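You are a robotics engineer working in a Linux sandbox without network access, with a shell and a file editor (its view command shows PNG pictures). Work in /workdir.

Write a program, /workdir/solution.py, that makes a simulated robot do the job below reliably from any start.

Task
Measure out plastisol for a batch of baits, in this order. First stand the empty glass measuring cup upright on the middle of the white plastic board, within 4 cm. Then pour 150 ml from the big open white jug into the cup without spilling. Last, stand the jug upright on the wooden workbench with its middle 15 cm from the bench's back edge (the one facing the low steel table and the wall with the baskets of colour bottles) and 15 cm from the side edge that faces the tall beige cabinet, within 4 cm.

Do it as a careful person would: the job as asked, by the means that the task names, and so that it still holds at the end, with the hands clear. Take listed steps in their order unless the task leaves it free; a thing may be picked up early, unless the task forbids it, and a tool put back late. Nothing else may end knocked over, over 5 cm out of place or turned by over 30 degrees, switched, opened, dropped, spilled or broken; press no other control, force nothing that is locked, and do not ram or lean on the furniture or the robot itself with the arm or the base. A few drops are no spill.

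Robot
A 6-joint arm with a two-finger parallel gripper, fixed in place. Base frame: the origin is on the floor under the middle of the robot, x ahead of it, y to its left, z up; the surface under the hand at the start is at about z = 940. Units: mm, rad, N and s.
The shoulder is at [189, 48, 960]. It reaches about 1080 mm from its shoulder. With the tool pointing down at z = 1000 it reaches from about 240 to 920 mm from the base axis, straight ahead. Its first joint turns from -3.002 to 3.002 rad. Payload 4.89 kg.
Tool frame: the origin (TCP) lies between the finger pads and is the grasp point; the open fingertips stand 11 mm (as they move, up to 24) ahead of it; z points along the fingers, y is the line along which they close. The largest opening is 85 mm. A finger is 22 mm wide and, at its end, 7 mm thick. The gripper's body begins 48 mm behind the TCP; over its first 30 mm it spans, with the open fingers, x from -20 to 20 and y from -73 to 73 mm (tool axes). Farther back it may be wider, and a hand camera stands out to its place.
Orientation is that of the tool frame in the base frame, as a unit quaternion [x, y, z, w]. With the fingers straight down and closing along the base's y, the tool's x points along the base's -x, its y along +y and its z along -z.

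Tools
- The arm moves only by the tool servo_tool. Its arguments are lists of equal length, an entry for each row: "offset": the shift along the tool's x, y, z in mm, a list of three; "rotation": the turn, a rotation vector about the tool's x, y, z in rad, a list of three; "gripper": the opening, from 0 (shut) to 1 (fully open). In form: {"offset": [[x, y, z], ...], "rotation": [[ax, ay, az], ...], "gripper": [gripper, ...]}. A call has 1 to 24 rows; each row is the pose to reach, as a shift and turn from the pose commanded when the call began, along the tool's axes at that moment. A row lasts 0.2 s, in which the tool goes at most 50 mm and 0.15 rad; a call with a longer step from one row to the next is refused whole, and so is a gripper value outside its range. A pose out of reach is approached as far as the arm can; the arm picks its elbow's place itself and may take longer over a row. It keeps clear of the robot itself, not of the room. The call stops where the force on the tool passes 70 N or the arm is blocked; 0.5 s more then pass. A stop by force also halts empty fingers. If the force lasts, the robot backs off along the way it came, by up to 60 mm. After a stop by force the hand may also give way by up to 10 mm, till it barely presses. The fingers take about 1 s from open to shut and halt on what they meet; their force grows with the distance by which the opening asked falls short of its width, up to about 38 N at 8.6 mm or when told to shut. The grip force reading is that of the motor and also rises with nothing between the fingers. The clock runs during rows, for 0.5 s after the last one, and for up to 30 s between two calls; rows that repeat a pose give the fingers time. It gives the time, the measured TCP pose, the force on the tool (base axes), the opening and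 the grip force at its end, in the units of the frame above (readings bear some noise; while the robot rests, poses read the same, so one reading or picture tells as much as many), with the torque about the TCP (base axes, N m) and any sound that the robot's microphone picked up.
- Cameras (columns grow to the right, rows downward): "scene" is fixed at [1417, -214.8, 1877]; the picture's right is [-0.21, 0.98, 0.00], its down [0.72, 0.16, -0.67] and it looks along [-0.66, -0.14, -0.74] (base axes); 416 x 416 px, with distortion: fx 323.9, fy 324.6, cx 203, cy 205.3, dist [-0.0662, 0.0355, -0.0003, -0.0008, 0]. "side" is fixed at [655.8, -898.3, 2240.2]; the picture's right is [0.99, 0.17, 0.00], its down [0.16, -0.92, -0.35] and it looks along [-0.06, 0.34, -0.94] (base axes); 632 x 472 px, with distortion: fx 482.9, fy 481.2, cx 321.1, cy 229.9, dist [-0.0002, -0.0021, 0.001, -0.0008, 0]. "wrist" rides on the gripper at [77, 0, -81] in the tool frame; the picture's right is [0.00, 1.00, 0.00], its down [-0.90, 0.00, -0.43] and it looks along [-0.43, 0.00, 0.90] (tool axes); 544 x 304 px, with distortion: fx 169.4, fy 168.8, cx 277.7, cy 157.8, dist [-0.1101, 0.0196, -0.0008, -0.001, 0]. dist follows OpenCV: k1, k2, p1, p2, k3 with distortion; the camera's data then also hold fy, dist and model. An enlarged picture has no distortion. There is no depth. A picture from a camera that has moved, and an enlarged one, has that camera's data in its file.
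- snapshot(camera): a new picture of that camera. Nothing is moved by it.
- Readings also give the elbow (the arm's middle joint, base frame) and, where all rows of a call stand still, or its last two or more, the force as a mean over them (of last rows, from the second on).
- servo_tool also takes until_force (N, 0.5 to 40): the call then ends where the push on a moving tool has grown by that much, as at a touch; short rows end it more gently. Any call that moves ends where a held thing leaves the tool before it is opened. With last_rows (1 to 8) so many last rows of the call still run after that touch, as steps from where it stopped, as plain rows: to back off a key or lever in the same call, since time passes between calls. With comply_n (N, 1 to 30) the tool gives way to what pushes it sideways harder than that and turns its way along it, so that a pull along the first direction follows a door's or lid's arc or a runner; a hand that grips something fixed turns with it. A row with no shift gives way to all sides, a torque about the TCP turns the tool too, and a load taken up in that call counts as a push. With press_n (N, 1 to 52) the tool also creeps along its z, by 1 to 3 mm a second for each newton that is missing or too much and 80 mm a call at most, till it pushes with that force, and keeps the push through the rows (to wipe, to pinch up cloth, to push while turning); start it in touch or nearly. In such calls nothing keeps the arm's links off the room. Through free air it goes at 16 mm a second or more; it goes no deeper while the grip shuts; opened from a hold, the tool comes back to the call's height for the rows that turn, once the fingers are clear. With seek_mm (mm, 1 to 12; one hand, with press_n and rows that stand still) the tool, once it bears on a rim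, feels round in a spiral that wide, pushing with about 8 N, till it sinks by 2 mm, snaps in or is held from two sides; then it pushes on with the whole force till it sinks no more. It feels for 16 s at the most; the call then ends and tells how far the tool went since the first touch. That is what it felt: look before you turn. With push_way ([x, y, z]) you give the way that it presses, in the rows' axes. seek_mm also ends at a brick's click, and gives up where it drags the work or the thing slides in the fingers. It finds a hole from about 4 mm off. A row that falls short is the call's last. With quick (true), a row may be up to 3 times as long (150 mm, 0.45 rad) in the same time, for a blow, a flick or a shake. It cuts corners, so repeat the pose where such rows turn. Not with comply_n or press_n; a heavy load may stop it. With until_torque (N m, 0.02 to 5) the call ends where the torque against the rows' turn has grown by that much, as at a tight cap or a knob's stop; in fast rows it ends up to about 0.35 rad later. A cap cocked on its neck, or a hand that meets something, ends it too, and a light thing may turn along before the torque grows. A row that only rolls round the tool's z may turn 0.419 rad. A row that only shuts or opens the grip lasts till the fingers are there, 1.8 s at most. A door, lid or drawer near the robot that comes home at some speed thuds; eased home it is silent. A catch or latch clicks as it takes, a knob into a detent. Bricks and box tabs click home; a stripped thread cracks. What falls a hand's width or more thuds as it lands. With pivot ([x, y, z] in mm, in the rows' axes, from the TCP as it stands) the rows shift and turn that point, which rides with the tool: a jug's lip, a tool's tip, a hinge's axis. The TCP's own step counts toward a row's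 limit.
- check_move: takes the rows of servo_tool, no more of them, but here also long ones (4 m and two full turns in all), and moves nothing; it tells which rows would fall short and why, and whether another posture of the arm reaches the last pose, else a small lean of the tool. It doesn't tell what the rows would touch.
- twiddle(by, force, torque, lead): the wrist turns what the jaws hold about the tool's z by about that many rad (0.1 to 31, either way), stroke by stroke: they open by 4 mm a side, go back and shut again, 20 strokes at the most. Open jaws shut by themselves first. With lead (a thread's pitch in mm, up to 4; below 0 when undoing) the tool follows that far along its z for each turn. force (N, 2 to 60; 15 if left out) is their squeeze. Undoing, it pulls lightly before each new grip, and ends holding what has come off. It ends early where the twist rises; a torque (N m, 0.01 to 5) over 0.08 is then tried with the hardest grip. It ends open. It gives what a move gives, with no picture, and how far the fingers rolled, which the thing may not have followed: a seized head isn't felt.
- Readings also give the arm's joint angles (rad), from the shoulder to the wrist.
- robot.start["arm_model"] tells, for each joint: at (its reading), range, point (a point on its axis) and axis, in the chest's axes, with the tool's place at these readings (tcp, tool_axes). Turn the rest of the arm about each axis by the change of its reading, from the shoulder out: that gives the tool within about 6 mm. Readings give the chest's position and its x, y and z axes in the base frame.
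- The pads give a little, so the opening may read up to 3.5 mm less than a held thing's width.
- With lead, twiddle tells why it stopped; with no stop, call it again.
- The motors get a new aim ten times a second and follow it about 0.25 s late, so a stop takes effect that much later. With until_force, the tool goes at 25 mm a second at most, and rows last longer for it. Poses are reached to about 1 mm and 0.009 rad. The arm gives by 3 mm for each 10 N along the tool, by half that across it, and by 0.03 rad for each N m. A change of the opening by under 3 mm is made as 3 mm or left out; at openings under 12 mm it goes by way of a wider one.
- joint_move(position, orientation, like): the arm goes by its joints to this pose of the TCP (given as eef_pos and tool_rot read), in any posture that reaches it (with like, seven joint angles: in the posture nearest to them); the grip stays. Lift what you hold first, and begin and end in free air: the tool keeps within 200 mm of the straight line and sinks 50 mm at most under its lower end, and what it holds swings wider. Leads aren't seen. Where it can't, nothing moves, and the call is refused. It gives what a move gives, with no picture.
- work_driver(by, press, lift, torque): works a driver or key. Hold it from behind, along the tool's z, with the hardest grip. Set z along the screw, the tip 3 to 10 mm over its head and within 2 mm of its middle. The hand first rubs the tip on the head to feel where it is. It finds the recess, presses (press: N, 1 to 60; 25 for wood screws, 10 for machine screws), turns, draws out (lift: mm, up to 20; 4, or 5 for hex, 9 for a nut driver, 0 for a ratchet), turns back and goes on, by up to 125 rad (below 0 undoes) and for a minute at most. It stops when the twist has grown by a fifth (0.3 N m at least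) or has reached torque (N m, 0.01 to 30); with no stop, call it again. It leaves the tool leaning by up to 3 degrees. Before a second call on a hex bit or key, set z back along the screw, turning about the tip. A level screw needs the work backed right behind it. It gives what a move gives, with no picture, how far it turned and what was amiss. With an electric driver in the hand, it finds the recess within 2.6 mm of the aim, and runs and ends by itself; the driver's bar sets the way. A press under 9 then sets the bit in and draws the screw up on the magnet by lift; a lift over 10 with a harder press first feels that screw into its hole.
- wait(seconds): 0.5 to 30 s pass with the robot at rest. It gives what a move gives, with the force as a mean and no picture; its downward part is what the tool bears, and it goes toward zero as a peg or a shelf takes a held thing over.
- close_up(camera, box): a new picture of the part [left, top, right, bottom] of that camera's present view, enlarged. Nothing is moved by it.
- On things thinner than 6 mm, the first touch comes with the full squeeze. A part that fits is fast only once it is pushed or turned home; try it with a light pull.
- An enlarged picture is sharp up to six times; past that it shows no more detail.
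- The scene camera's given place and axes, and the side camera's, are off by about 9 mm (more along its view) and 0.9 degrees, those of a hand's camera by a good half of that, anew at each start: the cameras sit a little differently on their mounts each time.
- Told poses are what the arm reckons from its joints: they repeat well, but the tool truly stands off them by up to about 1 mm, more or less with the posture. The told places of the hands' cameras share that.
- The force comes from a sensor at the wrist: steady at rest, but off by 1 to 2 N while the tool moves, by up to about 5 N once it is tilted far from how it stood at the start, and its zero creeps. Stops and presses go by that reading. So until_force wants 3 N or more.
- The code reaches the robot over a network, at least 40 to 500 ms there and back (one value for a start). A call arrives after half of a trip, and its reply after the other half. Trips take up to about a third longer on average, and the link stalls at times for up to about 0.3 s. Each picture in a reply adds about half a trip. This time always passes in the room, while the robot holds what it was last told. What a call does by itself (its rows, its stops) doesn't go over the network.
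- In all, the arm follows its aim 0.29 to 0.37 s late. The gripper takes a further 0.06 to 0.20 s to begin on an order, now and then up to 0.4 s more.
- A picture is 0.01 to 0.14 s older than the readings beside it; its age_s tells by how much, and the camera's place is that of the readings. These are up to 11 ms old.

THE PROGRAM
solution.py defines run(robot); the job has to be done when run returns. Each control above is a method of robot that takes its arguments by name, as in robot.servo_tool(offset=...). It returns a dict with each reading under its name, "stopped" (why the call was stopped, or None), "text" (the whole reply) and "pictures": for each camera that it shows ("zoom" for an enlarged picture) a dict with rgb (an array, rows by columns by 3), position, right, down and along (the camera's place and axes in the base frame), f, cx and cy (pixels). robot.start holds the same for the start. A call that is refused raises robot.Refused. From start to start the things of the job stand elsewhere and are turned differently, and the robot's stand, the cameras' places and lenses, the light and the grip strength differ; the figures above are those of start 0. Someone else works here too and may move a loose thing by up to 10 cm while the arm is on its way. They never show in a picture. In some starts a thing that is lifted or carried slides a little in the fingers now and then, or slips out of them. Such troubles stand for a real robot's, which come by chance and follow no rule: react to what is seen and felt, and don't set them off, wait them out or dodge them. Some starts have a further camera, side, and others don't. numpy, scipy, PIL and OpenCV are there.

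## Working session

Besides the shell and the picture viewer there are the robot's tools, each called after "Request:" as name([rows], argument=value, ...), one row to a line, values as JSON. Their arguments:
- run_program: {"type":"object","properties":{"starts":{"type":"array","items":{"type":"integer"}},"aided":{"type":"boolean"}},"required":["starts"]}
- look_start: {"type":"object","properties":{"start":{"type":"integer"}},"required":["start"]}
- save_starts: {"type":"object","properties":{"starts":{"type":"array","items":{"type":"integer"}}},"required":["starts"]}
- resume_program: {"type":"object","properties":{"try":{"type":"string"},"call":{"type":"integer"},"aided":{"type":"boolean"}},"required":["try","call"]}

Start 0 reads:
time: 0.0
eef_pos: [329.7, -341.2, 1308.6]
tool_rot: [-0.001, 1.0, 0.0, 0.0]
contact_force: [0.0, 0.0, 0.0]
wrist_torque: [0.0, 0.0, 0.0]
opening: 85.2
gripper_force: 0.1
joint angles: [-1.215, -0.096, 0.0, 1.225, 1.129, 1.571, -1.216]
elbow: [52.1, 41.1, 1383.0]
chest position: [-0.0, 0.1, 960.2]
chest axes: [[1.0, 0.0, 0.0], [0.0, 1.0, 0.0], [0.0, 0.0, 1.0]]
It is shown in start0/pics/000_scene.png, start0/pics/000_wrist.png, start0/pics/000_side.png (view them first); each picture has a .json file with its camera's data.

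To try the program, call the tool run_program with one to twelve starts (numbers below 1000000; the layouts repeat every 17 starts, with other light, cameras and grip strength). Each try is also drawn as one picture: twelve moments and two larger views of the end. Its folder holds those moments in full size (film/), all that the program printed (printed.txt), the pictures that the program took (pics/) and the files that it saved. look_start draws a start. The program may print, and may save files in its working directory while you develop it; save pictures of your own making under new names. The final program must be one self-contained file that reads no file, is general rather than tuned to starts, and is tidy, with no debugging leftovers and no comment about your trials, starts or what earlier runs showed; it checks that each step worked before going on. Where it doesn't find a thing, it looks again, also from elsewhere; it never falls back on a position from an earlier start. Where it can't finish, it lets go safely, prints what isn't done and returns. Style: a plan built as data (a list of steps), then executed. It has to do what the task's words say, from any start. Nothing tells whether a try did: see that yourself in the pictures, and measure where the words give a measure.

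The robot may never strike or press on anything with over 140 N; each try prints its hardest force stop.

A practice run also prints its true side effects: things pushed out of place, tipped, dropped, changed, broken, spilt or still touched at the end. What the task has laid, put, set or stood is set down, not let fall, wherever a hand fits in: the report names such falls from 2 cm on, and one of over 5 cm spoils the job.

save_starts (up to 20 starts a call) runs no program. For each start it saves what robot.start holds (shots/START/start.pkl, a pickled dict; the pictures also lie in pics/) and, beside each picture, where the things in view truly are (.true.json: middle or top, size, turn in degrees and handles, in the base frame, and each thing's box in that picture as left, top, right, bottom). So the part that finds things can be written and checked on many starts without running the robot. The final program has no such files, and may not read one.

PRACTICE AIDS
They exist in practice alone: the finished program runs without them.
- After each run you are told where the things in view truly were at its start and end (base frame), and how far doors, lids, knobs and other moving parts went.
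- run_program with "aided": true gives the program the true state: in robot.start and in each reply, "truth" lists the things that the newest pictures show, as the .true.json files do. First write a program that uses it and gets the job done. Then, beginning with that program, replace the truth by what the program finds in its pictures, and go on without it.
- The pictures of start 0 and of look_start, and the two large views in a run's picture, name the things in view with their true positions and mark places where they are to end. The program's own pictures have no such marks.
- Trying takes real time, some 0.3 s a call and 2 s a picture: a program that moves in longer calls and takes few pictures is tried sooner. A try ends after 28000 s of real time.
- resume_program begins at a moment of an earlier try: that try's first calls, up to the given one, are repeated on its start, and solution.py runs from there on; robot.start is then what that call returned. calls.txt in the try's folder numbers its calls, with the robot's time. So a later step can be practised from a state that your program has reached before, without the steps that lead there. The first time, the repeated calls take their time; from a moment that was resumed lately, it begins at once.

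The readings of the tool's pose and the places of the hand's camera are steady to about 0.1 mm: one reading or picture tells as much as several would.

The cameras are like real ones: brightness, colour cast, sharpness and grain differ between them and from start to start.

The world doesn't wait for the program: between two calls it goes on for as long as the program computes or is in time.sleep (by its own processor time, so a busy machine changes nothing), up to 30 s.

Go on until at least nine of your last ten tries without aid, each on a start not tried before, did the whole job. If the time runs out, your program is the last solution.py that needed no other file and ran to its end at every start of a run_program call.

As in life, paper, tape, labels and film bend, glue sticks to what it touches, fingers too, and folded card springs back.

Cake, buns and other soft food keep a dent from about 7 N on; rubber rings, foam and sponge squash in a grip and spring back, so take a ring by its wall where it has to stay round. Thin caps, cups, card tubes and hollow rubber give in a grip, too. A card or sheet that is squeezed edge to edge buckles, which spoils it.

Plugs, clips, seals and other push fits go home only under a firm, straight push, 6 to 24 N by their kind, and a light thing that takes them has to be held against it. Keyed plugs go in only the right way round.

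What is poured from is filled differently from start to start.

```bash
cd /workdir; ls -laR . | head -50; cat start0/pics/*.json; nproc; python3 -c "import cv2, scipy, numpy; print(cv2.__version__, scipy.__version__, numpy.__version__)"; pip list 2>/dev/null
```

```text
.:
total 16
drwxr-xr-x  4 agent agent 4096 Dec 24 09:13 .
drwxr-xr-x 22 root  root  4096 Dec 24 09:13 ..
drwxr-xr-x  2 agent agent 4096 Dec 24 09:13 pics
drwxr-xr-x  3 agent agent 4096 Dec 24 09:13 start0

./pics:
total 8
drwxr-xr-x 2 agent agent 4096 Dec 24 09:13 .
drwxr-xr-x 4 agent agent 4096 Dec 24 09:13 ..

./start0:
total 12
drwxr-xr-x 3 agent agent 4096 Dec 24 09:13 .
drwxr-xr-x 4 agent agent 4096 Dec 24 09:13 ..
drwxr-xr-x 2 agent agent 4096 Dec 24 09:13 pics

./start0/pics:
total 868
drwxr-xr-x 2 agent agent   4096 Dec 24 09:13 .
drwxr-xr-x 3 agent agent   4096 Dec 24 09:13 ..
-rw-r--r-- 1 agent agent    278 Jan  1  1970 000_scene.json
-rw-r--r-- 1 agent agent 259973 Jan  1  1970 000_scene.png
-rw-r--r-- 1 agent agent    272 Jan  1  1970 000_side.json
-rw-r--r-- 1 agent agent 368324 Jan  1  1970 000_side.png
-rw-r--r-- 1 agent agent    273 Jan  1  1970 000_wrist.json
-rw-r--r-- 1 agent agent 235379 Jan  1  1970 000_wrist.png
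{"position": [1417.0, -214.8, 1877.0], "right": [-0.2148, 0.9767, 0.0], "down": [0.7225, 0.1589, -0.6728], "along": [-0.6571, -0.1445, -0.7398], "f": 323.9, "cx": 203.0, "cy": 205.3, "fy": 324.6, "dist": [-0.0662, 0.0355, -0.0003, -0.0008, 0], "model": "radial", "age_s": 0.084}{"position": [655.8, -898.3, 2240.2], "right": [0.9857, 0.1683, 0.0], "down": [0.158, -0.9249, -0.3459], "along": [-0.0582, 0.341, -0.9383], "f": 482.9, "cx": 321.1, "cy": 229.9, "fy": 481.2, "dist": [-0.0002, -0.0021, 0.001, -0.0008, 0], "model": "radial", "age_s": 0.06}{"position": [252.6, -340.3, 1388.5], "right": [-0.0003, 1.0, -0.0014], "down": [0.903, 0.0008, 0.4296], "along": [0.4296, -0.0011, -0.903], "f": 169.4, "cx": 277.7, "cy": 157.8, "fy": 168.8, "dist": [-0.1101, 0.0196, -0.0008, -0.001, 0], "model": "radial", "age_s": 0.039}2
4.12.0 1.16.1 2.3.5
```

View /workdir/start0/pics/000_scene.png

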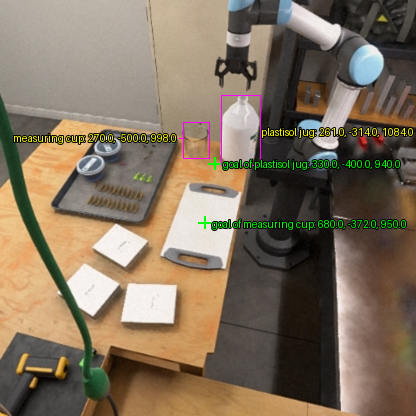

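View /workdir/start0/pics/000_wrist.png

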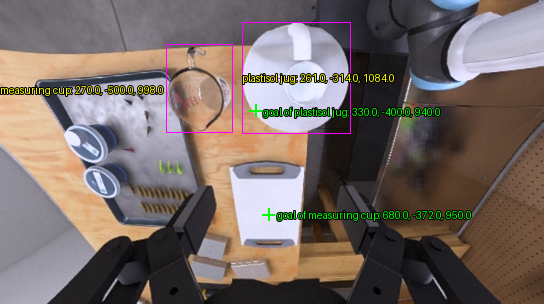

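View /workdir/start0/pics/000_side.png

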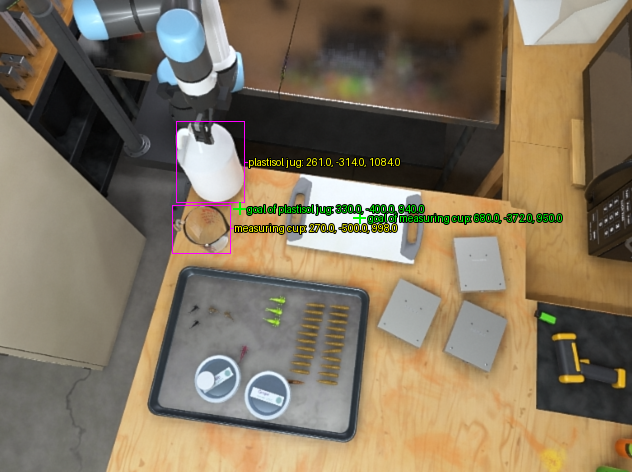

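Request:
save_starts(starts=[0,1,2,3,4,5,6,7,8,9,10,11,12,13,14,15,16,17,18,19])

```text
shots/0: start.pkl, pics/000_scene.true.json, pics/000_wrist.true.json, pics/000_side.true.json
shots/1: start.pkl, pics/000_scene.true.json, pics/000_wrist.true.json, pics/000_side.true.json
shots/2: start.pkl, pics/000_scene.true.json, pics/000_wrist.true.json, pics/000_side.true.json
shots/3: start.pkl, pics/000_scene.true.json, pics/000_wrist.true.json, pics/000_side.true.json
shots/4: start.pkl, pics/000_scene.true.json, pics/000_wrist.true.json, pics/000_side.true.json
shots/5: start.pkl, pics/000_scene.true.json, pics/000_wrist.true.json, pics/000_side.true.json
shots/6: start.pkl, pics/000_scene.true.json, pics/000_wrist.true.json, pics/000_side.true.json
shots/7: start.pkl, pics/000_scene.true.json, pics/000_wrist.true.json, pics/000_side.true.json
shots/8: start.pkl, pics/000_scene.true.json, pics/000_wrist.true.json, pics/000_side.true.json
shots/9: start.pkl, pics/000_scene.true.json, pics/000_wrist.true.json, pics/000_side.true.json
shots/10: start.pkl, pics/000_scene.true.json, pics/000_wrist.true.json, pics/000_side.true.json
shots/11: start.pkl, pics/000_scene.true.json, pics/000_wrist.true.json, pics/000_side.true.json
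shots/12: start.pkl, pics/000_scene.true.json, pics/000_wrist.true.json, pics/000_side.true.json
shots/13: start.pkl, pics/000_scene.true.json, pics/000_wrist.true.json, pics/000_side.true.json
shots/14: start.pkl, pics/000_scene.true.json, pics/000_wrist.true.json, pics/000_side.true.json
shots/15: start.pkl, pics/000_scene.true.json, pics/000_wrist.true.json, pics/000_side.true.json
shots/16: start.pkl, pics/000_scene.true.json, pics/000_wrist.true.json, pics/000_side.true.json
shots/17: start.pkl, pics/000_scene.true.json, pics/000_wrist.true.json, pics/000_side.true.json
shots/18: start.pkl, pics/000_scene.true.json, pics/000_wrist.true.json, pics/000_side.true.json
shots/19: start.pkl, pics/000_scene.true.json, pics/000_wrist.true.json, pics/000_side.true.json
```

```bash
cd /workdir; ls shots/0 shots/0/pics; cat shots/0/pics/000_scene.true.json; echo; cat shots/0/pics/000_wrist.true.json; echo; python3 -c "
import pickle
d=pickle.load(open('shots/0/start.pkl','rb'))
for k,v in d.items():
    if k!='pictures': print(k, v)
for k,v in d['pictures'].items(): print(k, {a:(b if a!='rgb' else b.shape) for a,b in v.items()})
"
```

```text
shots/0:
pics
start.pkl

shots/0/pics:
000_scene.json
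000_scene.png
000_scene.true.json
000_side.json
000_side.png
000_side.true.json
000_wrist.json
000_wrist.png
000_wrist.true.json
{"time_s": 0.0, "things": [{"name": "measuring cup", "centre": [270.0, -500.0, 998.0], "size": [154.0, 111.0, 116.0], "yaw": 0.0, "tilt": 0, "foot_top_z": [940.0, 1056.0], "handles": [[201.0, -500.0, 1012.0]], "box": [183, 122, 209, 158]}, {"name": "white board", "top": [680.0, -372.0, 950.0], "size": [260.0, 190.0], "yaw": 0.0}, {"name": "plastisol jug", "centre": [261.0, -314.0, 1084.0], "size": [153.0, 149.0, 288.0], "yaw": 4.0, "tilt": 0, "foot_top_z": [940.0, 1228.0], "handles": [[205.0, -318.0, 1166.0]], "box": [221, 95, 260, 165]}, {"name": "workbench top", "top": [670.0, -630.0, 940.0], "size": [940.0, 700.0], "yaw": 0.0}]}
{"time_s": 0.0, "things": [{"name": "measuring cup", "centre": [270.0, -500.0, 998.0], "size": [154.0, 111.0, 116.0], "yaw": 0.0, "tilt": 0, "foot_top_z": [940.0, 1056.0], "handles": [[201.0, -500.0, 1012.0]], "box": [166, 44, 232, 132]}, {"name": "white board", "top": [680.0, -372.0, 950.0], "size": [260.0, 190.0], "yaw": 0.0}, {"name": "plastisol jug", "centre": [261.0, -314.0, 1084.0], "size": [153.0, 149.0, 288.0], "yaw": 4.0, "tilt": 0, "foot_top_z": [940.0, 1228.0], "handles": [[205.0, -318.0, 1166.0]], "box": [242, 22, 350, 133]}, {"name": "workbench top", "top": [670.0, -630.0, 940.0], "size": [940.0, 700.0], "yaw": 0.0}]}
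stopped None
text time: 0.0
eef_pos: [329.7, -341.2, 1308.6]
tool_rot: [-0.001, 1.0, 0.0, 0.0]
contact_force: [0.0, 0.0, 0.0]
wrist_torque: [0.0, 0.0, 0.0]
opening: 85.2
gripper_force: 0.1
joint angles: [-1.215, -0.096, 0.0, 1.225, 1.129, 1.571, -1.216]
elbow: [52.1, 41.1, 1383.0]
chest position: [-0.0, 0.1, 960.2]
chest axes: [[1.0, 0.0, 0.0], [0.0, 1.0, 0.0], [0.0, 0.0, 1.0]]
time 0.0
eef_pos [329.7, -341.2, 1308.6]
tool_rot [-0.001, 1.0, 0.0, 0.0]
contact_force [0.0, 0.0, 0.0]
wrist_torque [0.0, 0.0, 0.0]
opening 85.2
gripper_force 0.1
joint angles [-1.215, -0.096, 0.0, 1.225, 1.129, 1.571, -1.216]
elbow [52.1, 41.1, 1383.0]
chest position [-0.0, 0.1, 960.2]
chest axes [[1.0, 0.0, 0.0], [0.0, 1.0, 0.0], [0.0, 0.0, 1.0]]
arm_model {'at': [-1.2151, -0.09599, 0.0, 1.22522, 1.12888, 1.57062, -1.21615], 'range': [[-2.96706, 2.96706], [-1.65806, 1.95477], [0.0, 0.0], [0.03491, 2.86234], [-1.15192, 4.76475], [-2.96706, 2.96706], [-3.05433, 3.05433]], 'point': [[60.0, 0.0, 0.0], [189.4, 48.1, 0.0], [189.4, 48.1, 0.0], [52.4, 40.6, 423.0], [175.8, -291.6, 590.6], [294.8, -247.3, 590.6], [329.7, -341.1, 490.6]], 'axis': [[0.0, 0.0, 1.0], [0.9374, 0.3482, 0.0], [0.0, 0.0, 0.0], [0.9374, 0.3482, 0.0], [-0.9374, -0.3482, 0.0], [-0.3482, 0.9374, 0.0001], [0.0001, 0.0002, -1.0]], 'slides': [False, False, False, False, False, False, False], 'tcp': [329.7, -341.0, 348.6], 'tool_axes': [[-1.0, -0.001, -0.0001], [-0.001, 1.0, 0.0002], [0.0001, 0.0002, -1.0]]}
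scene {'position': array([1417. , -214.8, 1877. ]), 'right': array([-0.2148,  0.9767,  0.    ]), 'down': array([ 0.7225,  0.1589, -0.6728]), 'along': array([-0.6571, -0.1445, -0.7398]), 'f': 323.9, 'cx': 203.0, 'cy': 205.3, 'fy': 324.6, 'dist': array([-0.0662,  0.0355, -0.0003, -0.0008,  0.    ]), 'model': 'radial', 'age_s': 0.084, 'rgb': (416, 416, 3)}
wrist {'position': array([ 252.6, -340.3, 1388.5]), 'right': array([-3.0e-04,  1.0e+00, -1.4e-03]), 'down': array([9.030e-01, 8.000e-04, 4.296e-01]), 'along': array([ 0.4296, -0.0011, -0.903 ]), 'f': 169.4, 'cx': 277.7, 'cy': 157.8, 'fy': 168.8, 'dist': array([-0.1101,  0.0196, -0.0008, -0.001 ,  0.    ]), 'model': 'radial', 'age_s': 0.039, 'rgb': (304, 544, 3)}
side {'position': array([ 655.8, -898.3, 2240.2]), 'right': array([0.9857, 0.1683, 0.    ]), 'down': array([ 0.158 , -0.9249, -0.3459]), 'along': array([-0.0582,  0.341 , -0.9383]), 'f': 482.9, 'cx': 321.1, 'cy': 229.9, 'fy': 481.2, 'dist': array([-0.0002, -0.0021,  0.001 , -0.0008,  0.    ]), 'model': 'radial', 'age_s': 0.06, 'rgb': (472, 632, 3)}
```

```bash
cd /workdir; cat > tab.py <<'E'
import pickle, json, sys, glob, numpy as np
ss = sorted(int(p.split('/')[1]) for p in glob.glob('shots/*'))
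for s in ss:
    d=pickle.load(open(f'shots/{s}/start.pkl','rb'))
    t={}
    for f in glob.glob(f'shots/{s}/pics/*.true.json'):
        for x in json.load(open(f))['things']: t[x['name']]=x
    print(s, 'eef',d['eef_pos'],d['tool_rot'],'chest',d['chest position'], d['chest axes'][0], list(d['pictures']))
    for n,x in t.items():
        print('    ',n,{k:v for k,v in x.items() if k not in('name','box')})
    for k,v in d['pictures'].items(): print('      ',k,v['position'],v['along'],v['f'],v['rgb'].shape)
E
python3 tab.py
```

```text
0 eef [329.7, -341.2, 1308.6] [-0.001, 1.0, 0.0, 0.0] chest [-0.0, 0.1, 960.2] [1.0, 0.0, 0.0] ['scene', 'wrist', 'side']
     measuring cup {'centre': [270.0, -500.0, 998.0], 'size': [154.0, 111.0, 116.0], 'yaw': 0.0, 'tilt': 0, 'foot_top_z': [940.0, 1056.0], 'handles': [[201.0, -500.0, 1012.0]]}
     white board {'top': [680.0, -372.0, 950.0], 'size': [260.0, 190.0], 'yaw': 0.0}
     plastisol jug {'centre': [261.0, -314.0, 1084.0], 'size': [153.0, 149.0, 288.0], 'yaw': 4.0, 'tilt': 0, 'foot_top_z': [940.0, 1228.0], 'handles': [[205.0, -318.0, 1166.0]]}
     workbench top {'top': [670.0, -630.0, 940.0], 'size': [940.0, 700.0], 'yaw': 0.0}
       scene [1417.  -214.8 1877. ] [-0.6571 -0.1445 -0.7398] 323.9 (416, 416, 3)
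       wrist [ 252.6 -340.3 1388.5] [ 0.4296 -0.0011 -0.903 ] 169.4 (304, 544, 3)
       side [ 655.8 -898.3 2240.2] [-0.0582  0.341  -0.9383] 482.9 (472, 632, 3)
1 eef [218.7, -320.5, 1310.8] [0.0, 1.0, -0.001, 0.0] chest [-0.1, 0.0, 960.0] [1.0, 0.0, 0.0] ['scene', 'wrist', 'side']
     measuring cup {'centre': [320.0, -500.0, 998.0], 'size': [154.0, 111.0, 116.0], 'yaw': 0.0, 'tilt': 0, 'foot_top_z': [940.0, 1056.0], 'handles': [[251.0, -500.0, 1012.0]]}
     white board {'top': [730.0, -372.0, 950.0], 'size': [260.0, 190.0], 'yaw': 0.0}
     plastisol jug {'centre': [400.0, -326.0, 1084.0], 'size': [153.0, 149.0, 288.0], 'yaw': -15.0, 'tilt': 0, 'foot_top_z': [940.0, 1228.0], 'handles': [[346.0, -311.0, 1166.0]]}
     workbench top {'top': [720.0, -630.0, 940.0], 'size': [940.0, 700.0], 'yaw': 0.0}
       scene [ 1.8000e+00 -9.6760e+02  1.9187e+03] [ 0.3172  0.436  -0.8422] 338.9 (416, 416, 3)
       wrist [ 142.5 -320.  1391.1] [ 4.307e-01 -3.000e-04 -9.025e-01] 169.4 (304, 544, 3)
       side [ 489.1 -392.8 2218.8] [ 0.0684 -0.1493 -0.9864] 348.5 (472, 632, 3)
2 eef [33.6, -559.5, 1263.0] [0.0, 1.0, 0.0, 0.0] chest [0.1, 0.1, 960.0] [1.0, 0.0, 0.0] ['scene', 'wrist', 'side']
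     measuring cup {'centre': [370.0, -500.0, 998.0], 'size': [154.0, 111.0, 116.0], 'yaw': 0.0, 'tilt': 0, 'foot_top_z': [940.0, 1056.0], 'handles': [[301.0, -500.0, 1012.0]]}
     white board {'top': [780.0, -372.0, 950.0], 'size': [260.0, 190.0], 'yaw': 0.0}
     plastisol jug {'centre': [387.0, -324.0, 1084.0], 'size': [153.0, 149.0, 288.0], 'yaw': 7.0, 'tilt': 0, 'foot_top_z': [940.0, 1228.0], 'handles': [[331.0, -331.0, 1166.0]]}
     workbench top {'top': [770.0, -630.0, 940.0], 'size': [940.0, 700.0], 'yaw': 0.0}
       scene [ -178.8 -1070.8  1804.2] [ 0.5114  0.5023 -0.6973] 413.5 (416, 416, 3)
       wrist [ -43.  -560.3 1343.2] [ 4.299e-01 -4.000e-04 -9.029e-01] 169.4 (304, 544, 3)
       side [ 498.8 -257.9 2265.2] [ 0.0498 -0.1671 -0.9847] 484.0 (472, 632, 3)
3 eef [474.4, 7.8, 1263.1] [0.0, 1.0, 0.0, 0.001] chest [-0.2, -0.0, 960.0] [1.0, 0.0, 0.0] ['scene', 'wrist', 'side']
     measuring cup {'centre': [370.0, -550.0, 998.0], 'size': [154.0, 111.0, 116.0], 'yaw': 0.0, 'tilt': 0, 'foot_top_z': [940.0, 1056.0], 'handles': [[301.0, -550.0, 1012.0]]}
     white board {'top': [780.0, -422.0, 950.0], 'size': [260.0, 190.0], 'yaw': 0.0}
     plastisol jug {'centre': [394.0, -376.0, 1084.0], 'size': [153.0, 149.0, 288.0], 'yaw': 7.0, 'tilt': 0, 'foot_top_z': [940.0, 1228.0], 'handles': [[338.0, -383.0, 1166.0]]}
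     workbench top {'top': [770.0, -680.0, 940.0], 'size': [940.0, 700.0], 'yaw': 0.0}
       scene [ -27.2 -534.9 2037.6] [ 0.5177  0.0655 -0.853 ] 313.3 (416, 416, 3)
       wrist [ 397.     8.  1343.5] [ 4.309e-01 -7.000e-04 -9.024e-01] 169.4 (304, 544, 3)
       side [ 788.7 -160.2 2258.1] [-0.1709 -0.187  -0.9674] 459.3 (472, 632, 3)
4 eef [60.5, -526.5, 1263.2] [0.0, 1.0, 0.0, 0.0] chest [0.1, 0.1, 959.8] [1.0, 0.0, 0.0] ['scene', 'wrist', 'side']
     measuring cup {'centre': [370.0, -500.0, 998.0], 'size': [154.0, 111.0, 116.0], 'yaw': 0.0, 'tilt': 0, 'foot_top_z': [940.0, 1056.0], 'handles': [[301.0, -500.0, 1012.0]]}
     white board {'top': [780.0, -372.0, 950.0], 'size': [260.0, 190.0], 'yaw': 0.0}
     plastisol jug {'centre': [364.0, -325.0, 1084.0], 'size': [153.0, 149.0, 288.0], 'yaw': -77.0, 'tilt': 0, 'foot_top_z': [940.0, 1228.0], 'handles': [[352.0, -270.0, 1166.0]]}
     workbench top {'top': [770.0, -630.0, 940.0], 'size': [940.0, 700.0], 'yaw': 0.0}
       scene [  650.  -1460.7  1873.9] [-0.0541  0.7315 -0.6797] 336.9 (416, 416, 3)
       wrist [ -16.9 -526.4 1343.6] [ 0.4296 -0.0026 -0.903 ] 169.4 (304, 544, 3)
       side [ 327.7 -317.7 2229.3] [ 0.1118 -0.0871 -0.9899] 490.2 (472, 632, 3)
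5 eef [216.5, -413.3, 1263.1] [0.0, 1.0, 0.0, 0.0] chest [-0.0, 0.1, 960.1] [1.0, 0.0, 0.0] ['scene', 'wrist', 'side']
     measuring cup {'centre': [320.0, -550.0, 998.0], 'size': [154.0, 111.0, 116.0], 'yaw': 0.0, 'tilt': 0, 'foot_top_z': [940.0, 1056.0], 'handles': [[251.0, -550.0, 1012.0]]}
     white board {'top': [730.0, -422.0, 950.0], 'size': [260.0, 190.0], 'yaw': 0.0}
     plastisol jug {'centre': [349.0, -374.0, 1084.0], 'size': [153.0, 149.0, 288.0], 'yaw': -93.0, 'tilt': 0, 'foot_top_z': [940.0, 1228.0], 'handles': [[352.0, -318.0, 1166.0]]}
     workbench top {'top': [720.0, -680.0, 940.0], 'size': [940.0, 700.0], 'yaw': 0.0}
       scene [-144.4 -982.4 1805.2] [ 0.4416  0.4401 -0.7819] 373.2 (416, 416, 3)
       wrist [ 139.2 -412.7 1342.9] [ 4.311e-01 -5.000e-04 -9.023e-01] 169.4 (304, 544, 3)
       side [ 387.4 -446.7 2219.6] [ 0.081  -0.1405 -0.9868] 352.3 (472, 632, 3)
6 eef [359.0, -147.5, 1355.0] [0.002, 1.0, -0.001, 0.0] chest [-0.0, 0.1, 960.0] [1.0, 0.0, 0.0] ['scene', 'wrist', 'side']
     measuring cup {'centre': [320.0, -500.0, 998.0], 'size': [154.0, 111.0, 116.0], 'yaw': 0.0, 'tilt': 0, 'foot_top_z': [940.0, 1056.0], 'handles': [[251.0, -500.0, 1012.0]]}
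     white board {'top': [730.0, -372.0, 950.0], 'size': [260.0, 190.0], 'yaw': 0.0}
     plastisol jug {'centre': [407.0, -336.0, 1084.0], 'size': [153.0, 149.0, 288.0], 'yaw': 3.0, 'tilt': 0, 'foot_top_z': [940.0, 1228.0], 'handles': [[351.0, -339.0, 1166.0]]}
     workbench top {'top': [720.0, -630.0, 940.0], 'size': [940.0, 700.0], 'yaw': 0.0}
       scene [  334.4 -1151.2  2007.2] [ 0.092   0.476  -0.8746] 328.2 (416, 416, 3)
       wrist [ 281.8 -146.4 1435.4] [ 0.4298 -0.0021 -0.9029] 169.4 (304, 544, 3)
       side [ 444.6 -341.9 2199.4] [ 0.0148  0.0159 -0.9998] 362.3 (472, 632, 3)
7 eef [205.1, -329.6, 1308.8] [0.0, 1.0, 0.0, 0.0] chest [-0.1, -0.1, 959.9] [1.0, 0.0, 0.0] ['scene', 'wrist', 'side']
     measuring cup {'centre': [270.0, -450.0, 998.0], 'size': [154.0, 111.0, 116.0], 'yaw': 0.0, 'tilt': 0, 'foot_top_z': [940.0, 1056.0], 'handles': [[201.0, -450.0, 1012.0]]}
     white board {'top': [680.0, -322.0, 950.0], 'size': [260.0, 190.0], 'yaw': 0.0}
     plastisol jug {'centre': [287.0, -286.0, 1084.0], 'size': [153.0, 149.0, 288.0], 'yaw': 17.0, 'tilt': 0, 'foot_top_z': [940.0, 1228.0], 'handles': [[233.0, -302.0, 1166.0]]}
     workbench top {'top': [670.0, -580.0, 940.0], 'size': [940.0, 700.0], 'yaw': 0.0}
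       scene [1606.  -719.8 2223.8] [-0.6481  0.1469 -0.7472] 473.1 (416, 416, 3)
       wrist [ 128.4 -328.5 1388.9] [ 4.312e-01 -8.000e-04 -9.022e-01] 169.4 (304, 544, 3)
       side [ 772.7 -427.9 2262.4] [-0.1877 -0.0701 -0.9797] 346.4 (472, 632, 3)
8 eef [385.9, -43.2, 1349.0] [0.0, 1.0, -0.001, 0.001] chest [-0.1, -0.0, 960.0] [1.0, 0.0, 0.0] ['scene', 'wrist', 'side']
     measuring cup {'centre': [370.0, -500.0, 998.0], 'size': [154.0, 111.0, 116.0], 'yaw': 0.0, 'tilt': 0, 'foot_top_z': [940.0, 1056.0], 'handles': [[301.0, -500.0, 1012.0]]}
     white board {'top': [780.0, -372.0, 950.0], 'size': [260.0, 190.0], 'yaw': 0.0}
     plastisol jug {'centre': [474.0, -336.0, 1084.0], 'size': [153.0, 149.0, 288.0], 'yaw': 12.0, 'tilt': 0, 'foot_top_z': [940.0, 1228.0], 'handles': [[419.0, -348.0, 1166.0]]}
     workbench top {'top': [770.0, -630.0, 940.0], 'size': [940.0, 700.0], 'yaw': 0.0}
       scene [ -15.  -863.6 1922.9] [ 0.3858  0.3716 -0.8445] 351.6 (416, 416, 3)
       wrist [ 308.1  -42.5 1428.8] [ 0.4318 -0.001  -0.902 ] 169.4 (304, 544, 3)
       side [ 383.4 -338.9 2210.6] [ 0.1984 -0.1604 -0.9669] 390.7 (472, 632, 3)
9 eef [25.0, -559.6, 1263.1] [0.0, 1.0, 0.0, 0.0] chest [-0.1, 0.0, 960.0] [1.0, 0.0, 0.0] ['scene', 'wrist', 'side']
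     measuring cup {'centre': [270.0, -450.0, 998.0], 'size': [154.0, 111.0, 116.0], 'yaw': 0.0, 'tilt': 0, 'foot_top_z': [940.0, 1056.0], 'handles': [[201.0, -450.0, 1012.0]]}
     white board {'top': [680.0, -322.0, 950.0], 'size': [260.0, 190.0], 'yaw': 0.0}
     plastisol jug {'centre': [370.0, -281.0, 1084.0], 'size': [153.0, 149.0, 288.0], 'yaw': 165.0, 'tilt': 0, 'foot_top_z': [940.0, 1228.0], 'handles': [[424.0, -295.0, 1166.0]]}
     workbench top {'top': [670.0, -580.0, 940.0], 'size': [940.0, 700.0], 'yaw': 0.0}
     black stonefly {'centre': [301.0, -695.0, 947.0], 'size': [22.0, 7.0, 6.0], 'yaw': 55.0, 'tilt': 0, 'foot_top_z': [944.0, 950.0]}
       scene [ 1585.3 -1268.8  1923.1] [-0.6626  0.5418 -0.517 ] 406.1 (416, 416, 3)
       wrist [ -51.3 -559.2 1343.1] [ 4.303e-01 -9.000e-04 -9.028e-01] 169.4 (304, 544, 3)
       side [ 253.  -251.  2194.6] [ 0.1372 -0.1367 -0.9811] 533.2 (472, 632, 3)
10 eef [438.4, -68.8, 1349.4] [0.0, 1.0, 0.0, 0.001] chest [0.0, 0.1, 960.0] [1.0, 0.0, 0.0] ['scene', 'wrist', 'side']
     measuring cup {'centre': [370.0, -500.0, 998.0], 'size': [154.0, 111.0, 116.0], 'yaw': 0.0, 'tilt': 0, 'foot_top_z': [940.0, 1056.0], 'handles': [[301.0, -500.0, 1012.0]]}
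     white board {'top': [780.0, -372.0, 950.0], 'size': [260.0, 190.0], 'yaw': 0.0}
     plastisol jug {'centre': [461.0, -325.0, 1084.0], 'size': [153.0, 149.0, 288.0], 'yaw': 4.0, 'tilt': 0, 'foot_top_z': [940.0, 1228.0], 'handles': [[405.0, -329.0, 1166.0]]}
     workbench top {'top': [770.0, -630.0, 940.0], 'size': [940.0, 700.0], 'yaw': 0.0}
       scene [  147.9 -1094.9  1916. ] [ 0.2624  0.5205 -0.8125] 320.6 (416, 416, 3)
       wrist [ 361.9  -68.9 1429.6] [ 4.321e-01 -3.000e-04 -9.018e-01] 169.4 (304, 544, 3)
       side [ 363.9 -318.9 2188.5] [ 0.2062 -0.1911 -0.9597] 368.0 (472, 632, 3)
11 eef [167.2, -535.1, 1263.2] [0.0, 1.0, 0.0, 0.001] chest [-0.0, 0.1, 960.0] [1.0, 0.0, 0.0] ['scene', 'wrist', 'side']
     measuring cup {'centre': [320.0, -500.0, 998.0], 'size': [154.0, 111.0, 116.0], 'yaw': 0.0, 'tilt': 0, 'foot_top_z': [940.0, 1056.0], 'handles': [[251.0, -500.0, 1012.0]]}
     white board {'top': [730.0, -372.0, 950.0], 'size': [260.0, 190.0], 'yaw': 0.0}
     plastisol jug {'centre': [381.0, -339.0, 1084.0], 'size': [153.0, 149.0, 288.0], 'yaw': -82.0, 'tilt': 0, 'foot_top_z': [940.0, 1228.0], 'handles': [[373.0, -284.0, 1166.0]]}
     workbench top {'top': [720.0, -630.0, 940.0], 'size': [940.0, 700.0], 'yaw': 0.0}
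     brown stonefly {'centre': [434.0, -708.0, 947.0], 'size': [27.0, 8.0, 7.0], 'yaw': 150.0, 'tilt': 0, 'foot_top_z': [944.0, 951.0]}
     black stonefly {'centre': [351.0, -745.0, 947.0], 'size': [22.0, 7.0, 6.0], 'yaw': 55.0, 'tilt': 0, 'foot_top_z': [944.0, 950.0]}
       scene [ 1321.3 -1011.2  1910.7] [-0.5966  0.4505 -0.6642] 324.8 (416, 416, 3)
       wrist [  91.2 -535.  1342.9] [ 0.4313 -0.0022 -0.9022] 169.4 (304, 544, 3)
       side [ 456.3 -461.4 2223.2] [ 0.0104 -0.071  -0.9974] 429.3 (472, 632, 3)
12 eef [324.1, -213.5, 1338.5] [0.0, 1.0, 0.0, 0.0] chest [0.0, 0.1, 960.2] [1.0, 0.0, 0.0] ['scene', 'wrist', 'side']
     measuring cup {'centre': [270.0, -450.0, 998.0], 'size': [154.0, 111.0, 116.0], 'yaw': 0.0, 'tilt': 0, 'foot_top_z': [940.0, 1056.0], 'handles': [[201.0, -450.0, 1012.0]]}
     white board {'top': [680.0, -322.0, 950.0], 'size': [260.0, 190.0], 'yaw': 0.0}
     plastisol jug {'centre': [369.0, -292.0, 1084.0], 'size': [153.0, 149.0, 288.0], 'yaw': -2.0, 'tilt': 0, 'foot_top_z': [940.0, 1228.0], 'handles': [[313.0, -290.0, 1166.0]]}
     workbench top {'top': [670.0, -580.0, 940.0], 'size': [940.0, 700.0], 'yaw': 0.0}
       scene [  779.3 -1319.6  1890.2] [-0.178   0.7088 -0.6826] 342.4 (416, 416, 3)
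       wrist [ 246.5 -213.8 1418.8] [ 0.4296 -0.     -0.9031] 169.4 (304, 544, 3)
       side [ 321.8 -319.8 2190.7] [ 0.172  -0.1599 -0.972 ] 390.6 (472, 632, 3)
13 eef [373.8, -106.7, 1359.5] [0.0, 1.0, 0.0, 0.0] chest [-0.1, 0.0, 960.0] [1.0, 0.0, 0.0] ['scene', 'wrist', 'side']
     measuring cup {'centre': [320.0, -450.0, 998.0], 'size': [154.0, 111.0, 116.0], 'yaw': 0.0, 'tilt': 0, 'foot_top_z': [940.0, 1056.0], 'handles': [[251.0, -450.0, 1012.0]]}
     white board {'top': [730.0, -322.0, 950.0], 'size': [260.0, 190.0], 'yaw': 0.0}
     plastisol jug {'centre': [395.0, -292.0, 1084.0], 'size': [153.0, 149.0, 288.0], 'yaw': -98.0, 'tilt': 0, 'foot_top_z': [940.0, 1228.0], 'handles': [[403.0, -237.0, 1166.0]]}
     workbench top {'top': [720.0, -580.0, 940.0], 'size': [940.0, 700.0], 'yaw': 0.0}
       scene [   6.  -949.9 1912. ] [ 0.3214  0.46   -0.8277] 334.5 (416, 416, 3)
       wrist [ 297.1 -107.6 1439.5] [ 0.4292 -0.     -0.9032] 169.4 (304, 544, 3)
       side [ 471.7 -233.7 2196.1] [ 0.0888 -0.0626 -0.9941] 441.5 (472, 632, 3)
14 eef [43.7, -558.4, 1263.2] [0.0, 1.0, 0.0, 0.0] chest [0.1, -0.0, 960.1] [1.0, 0.0, 0.0] ['scene', 'wrist', 'side']
     measuring cup {'centre': [270.0, -500.0, 998.0], 'size': [154.0, 111.0, 116.0], 'yaw': 0.0, 'tilt': 0, 'foot_top_z': [940.0, 1056.0], 'handles': [[201.0, -500.0, 1012.0]]}
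     white board {'top': [680.0, -372.0, 950.0], 'size': [260.0, 190.0], 'yaw': 0.0}
     plastisol jug {'centre': [261.0, -323.0, 1084.0], 'size': [153.0, 149.0, 288.0], 'yaw': -10.0, 'tilt': 0, 'foot_top_z': [940.0, 1228.0], 'handles': [[206.0, -313.0, 1166.0]]}
     workbench top {'top': [670.0, -630.0, 940.0], 'size': [940.0, 700.0], 'yaw': 0.0}
       scene [1207.9 -400.2 2074. ] [-0.4785 -0.0598 -0.876 ] 302.3 (416, 416, 3)
       wrist [ -32.2 -558.3 1343.5] [ 4.303e-01  2.000e-04 -9.027e-01] 169.4 (304, 544, 3)
       side [ 407.9 -353.3 2240.6] [ 0.0382 -0.0026 -0.9993] 392.9 (472, 632, 3)
15 eef [174.7, -441.2, 1263.0] [0.0, 1.0, 0.0, 0.0] chest [-0.1, -0.1, 959.9] [1.0, 0.0, 0.0] ['scene', 'wrist', 'side']
     measuring cup {'centre': [370.0, -500.0, 998.0], 'size': [154.0, 111.0, 116.0], 'yaw': 0.0, 'tilt': 0, 'foot_top_z': [940.0, 1056.0], 'handles': [[301.0, -500.0, 1012.0]]}
     white board {'top': [780.0, -372.0, 950.0], 'size': [260.0, 190.0], 'yaw': 0.0}
     plastisol jug {'centre': [424.0, -345.0, 1084.0], 'size': [153.0, 149.0, 288.0], 'yaw': 83.0, 'tilt': 0, 'foot_top_z': [940.0, 1228.0], 'handles': [[417.0, -401.0, 1166.0]]}
     workbench top {'top': [770.0, -630.0, 940.0], 'size': [940.0, 700.0], 'yaw': 0.0}
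       scene [  870.3 -1337.6  1945.4] [-0.1645  0.6757 -0.7186] 350.7 (416, 416, 3)
       wrist [  97.2 -440.7 1343. ] [ 4.293e-01  4.000e-04 -9.031e-01] 169.4 (304, 544, 3)
       side [ 446.6 -295.6 2193.2] [ 0.0995 -0.0236 -0.9948] 394.3 (472, 632, 3)
16 eef [304.5, -352.3, 1263.0] [-0.001, 1.0, -0.005, -0.002] chest [-0.1, -0.0, 959.9] [1.0, 0.0, 0.0] ['scene', 'wrist', 'side']
     measuring cup {'centre': [296.0, -515.0, 998.0], 'size': [154.0, 111.0, 116.0], 'yaw': 0.0, 'tilt': 0, 'foot_top_z': [940.0, 1056.0], 'handles': [[227.0, -515.0, 1012.0]]}
     white board {'top': [730.0, -372.0, 950.0], 'size': [260.0, 190.0], 'yaw': 0.0}
     plastisol jug {'centre': [388.0, -343.0, 1084.0], 'size': [153.0, 149.0, 288.0], 'yaw': -94.0, 'tilt': 0, 'foot_top_z': [940.0, 1228.0], 'handles': [[392.0, -287.0, 1166.0]]}
     workbench top {'top': [720.0, -630.0, 940.0], 'size': [940.0, 700.0], 'yaw': 0.0}
       scene [  164.4 -1373.6  1719.4] [ 0.2435  0.7069 -0.6641] 389.7 (416, 416, 3)
       wrist [ 227.9 -351.1 1343.1] [ 0.4263 -0.0083 -0.9046] 169.4 (304, 544, 3)
       side [ 403.1 -423.2 2218.3] [ 0.1065 -0.1157 -0.9876] 415.8 (472, 632, 3)
17 eef [382.3, -310.2, 1294.6] [-0.001, 1.0, 0.001, 0.0] chest [-0.2, 0.0, 960.1] [1.0, 0.0, 0.0] ['scene', 'wrist', 'side']
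     measuring cup {'centre': [270.0, -500.0, 998.0], 'size': [154.0, 111.0, 116.0], 'yaw': 0.0, 'tilt': 0, 'foot_top_z': [940.0, 1056.0], 'handles': [[201.0, -500.0, 1012.0]]}
     white board {'top': [680.0, -372.0, 950.0], 'size': [260.0, 190.0], 'yaw': 0.0}
     plastisol jug {'centre': [261.0, -314.0, 1084.0], 'size': [153.0, 149.0, 288.0], 'yaw': 4.0, 'tilt': 0, 'foot_top_z': [940.0, 1228.0], 'handles': [[205.0, -318.0, 1166.0]]}
     workbench top {'top': [670.0, -630.0, 940.0], 'size': [940.0, 700.0], 'yaw': 0.0}
       scene [  788.4 -1205.1  2071.2] [-0.1791  0.591  -0.7866] 352.5 (416, 416, 3)
       wrist [ 305.  -310.  1374.9] [ 4.298e-01  6.000e-04 -9.029e-01] 169.4 (304, 544, 3)
       side [ 700.3 -564.  2290.9] [-0.1373  0.0126 -0.9905] 408.3 (472, 632, 3)
18 eef [288.0, -259.9, 1387.7] [0.0, 1.0, 0.0, 0.0] chest [-0.1, 0.0, 960.0] [1.0, 0.0, 0.0] ['scene', 'wrist', 'side']
     measuring cup {'centre': [320.0, -500.0, 998.0], 'size': [154.0, 111.0, 116.0], 'yaw': 0.0, 'tilt': 0, 'foot_top_z': [940.0, 1056.0], 'handles': [[251.0, -500.0, 1012.0]]}
     white board {'top': [730.0, -372.0, 950.0], 'size': [260.0, 190.0], 'yaw': 0.0}
     plastisol jug {'centre': [400.0, -326.0, 1084.0], 'size': [153.0, 149.0, 288.0], 'yaw': -15.0, 'tilt': 0, 'foot_top_z': [940.0, 1228.0], 'handles': [[346.0, -311.0, 1166.0]]}
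     workbench top {'top': [720.0, -630.0, 940.0], 'size': [940.0, 700.0], 'yaw': 0.0}
       scene [ -161.8 -1251.9  2110.4] [ 0.3727  0.5122 -0.7738] 480.8 (416, 416, 3)
       wrist [ 211.6 -260.1 1467.9] [ 0.4294  0.001  -0.9031] 169.4 (304, 544, 3)
       side [ 392.7 -411.4 2200.7] [ 0.1793 -0.0487 -0.9826] 371.1 (472, 632, 3)
19 eef [229.7, -426.1, 1263.1] [0.0, 1.0, 0.0, -0.001] chest [0.0, 0.0, 959.9] [1.0, 0.0, 0.0] ['scene', 'wrist', 'side']
     measuring cup {'centre': [370.0, -500.0, 998.0], 'size': [154.0, 111.0, 116.0], 'yaw': 0.0, 'tilt': 0, 'foot_top_z': [940.0, 1056.0], 'handles': [[301.0, -500.0, 1012.0]]}
     white board {'top': [780.0, -372.0, 950.0], 'size': [260.0, 190.0], 'yaw': 0.0}
     plastisol jug {'centre': [387.0, -324.0, 1084.0], 'size': [153.0, 149.0, 288.0], 'yaw': 7.0, 'tilt': 0, 'foot_top_z': [940.0, 1228.0], 'handles': [[331.0, -331.0, 1166.0]]}
     workbench top {'top': [770.0, -630.0, 940.0], 'size': [940.0, 700.0], 'yaw': 0.0}
       scene [1366.7  135.2 1727.3] [-0.6249 -0.4199 -0.6582] 324.7 (416, 416, 3)
       wrist [ 153.4 -426.9 1343.3] [ 0.4295 -0.0017 -0.9031] 169.4 (304, 544, 3)
       side [ 407.5 -384.5 2221.5] [ 0.197  -0.0782 -0.9773] 347.5 (472, 632, 3)
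```

```bash
cd /workdir; mkdir -p v; cat > mont.py <<'E'
import pickle, numpy as np, cv2
for cam,(w,h),nc in [('scene',(400,400),5),('wrist',(500,300),4),('side',(480,360),4)]:
    ims=[]
    for s in range(20):
        d=pickle.load(open(f'shots/{s}/start.pkl','rb'))
        im=d['pictures'][cam]['rgb'][:,:,::-1] if cam in d['pictures'] else np.zeros((h,w,3),np.uint8)
        im=cv2.resize(np.ascontiguousarray(im),(w,h),interpolation=cv2.INTER_AREA)
        cv2.putText(im,str(s),(5,20),0,0.7,(0,0,255),2)
        ims.append(im)
    cv2.imwrite(f'v/m_{cam}.png',np.vstack([np.hstack(ims[i:i+nc]) for i in range(0,20,nc)]))
E
python3 mont.py
```

```text
(no output)
```

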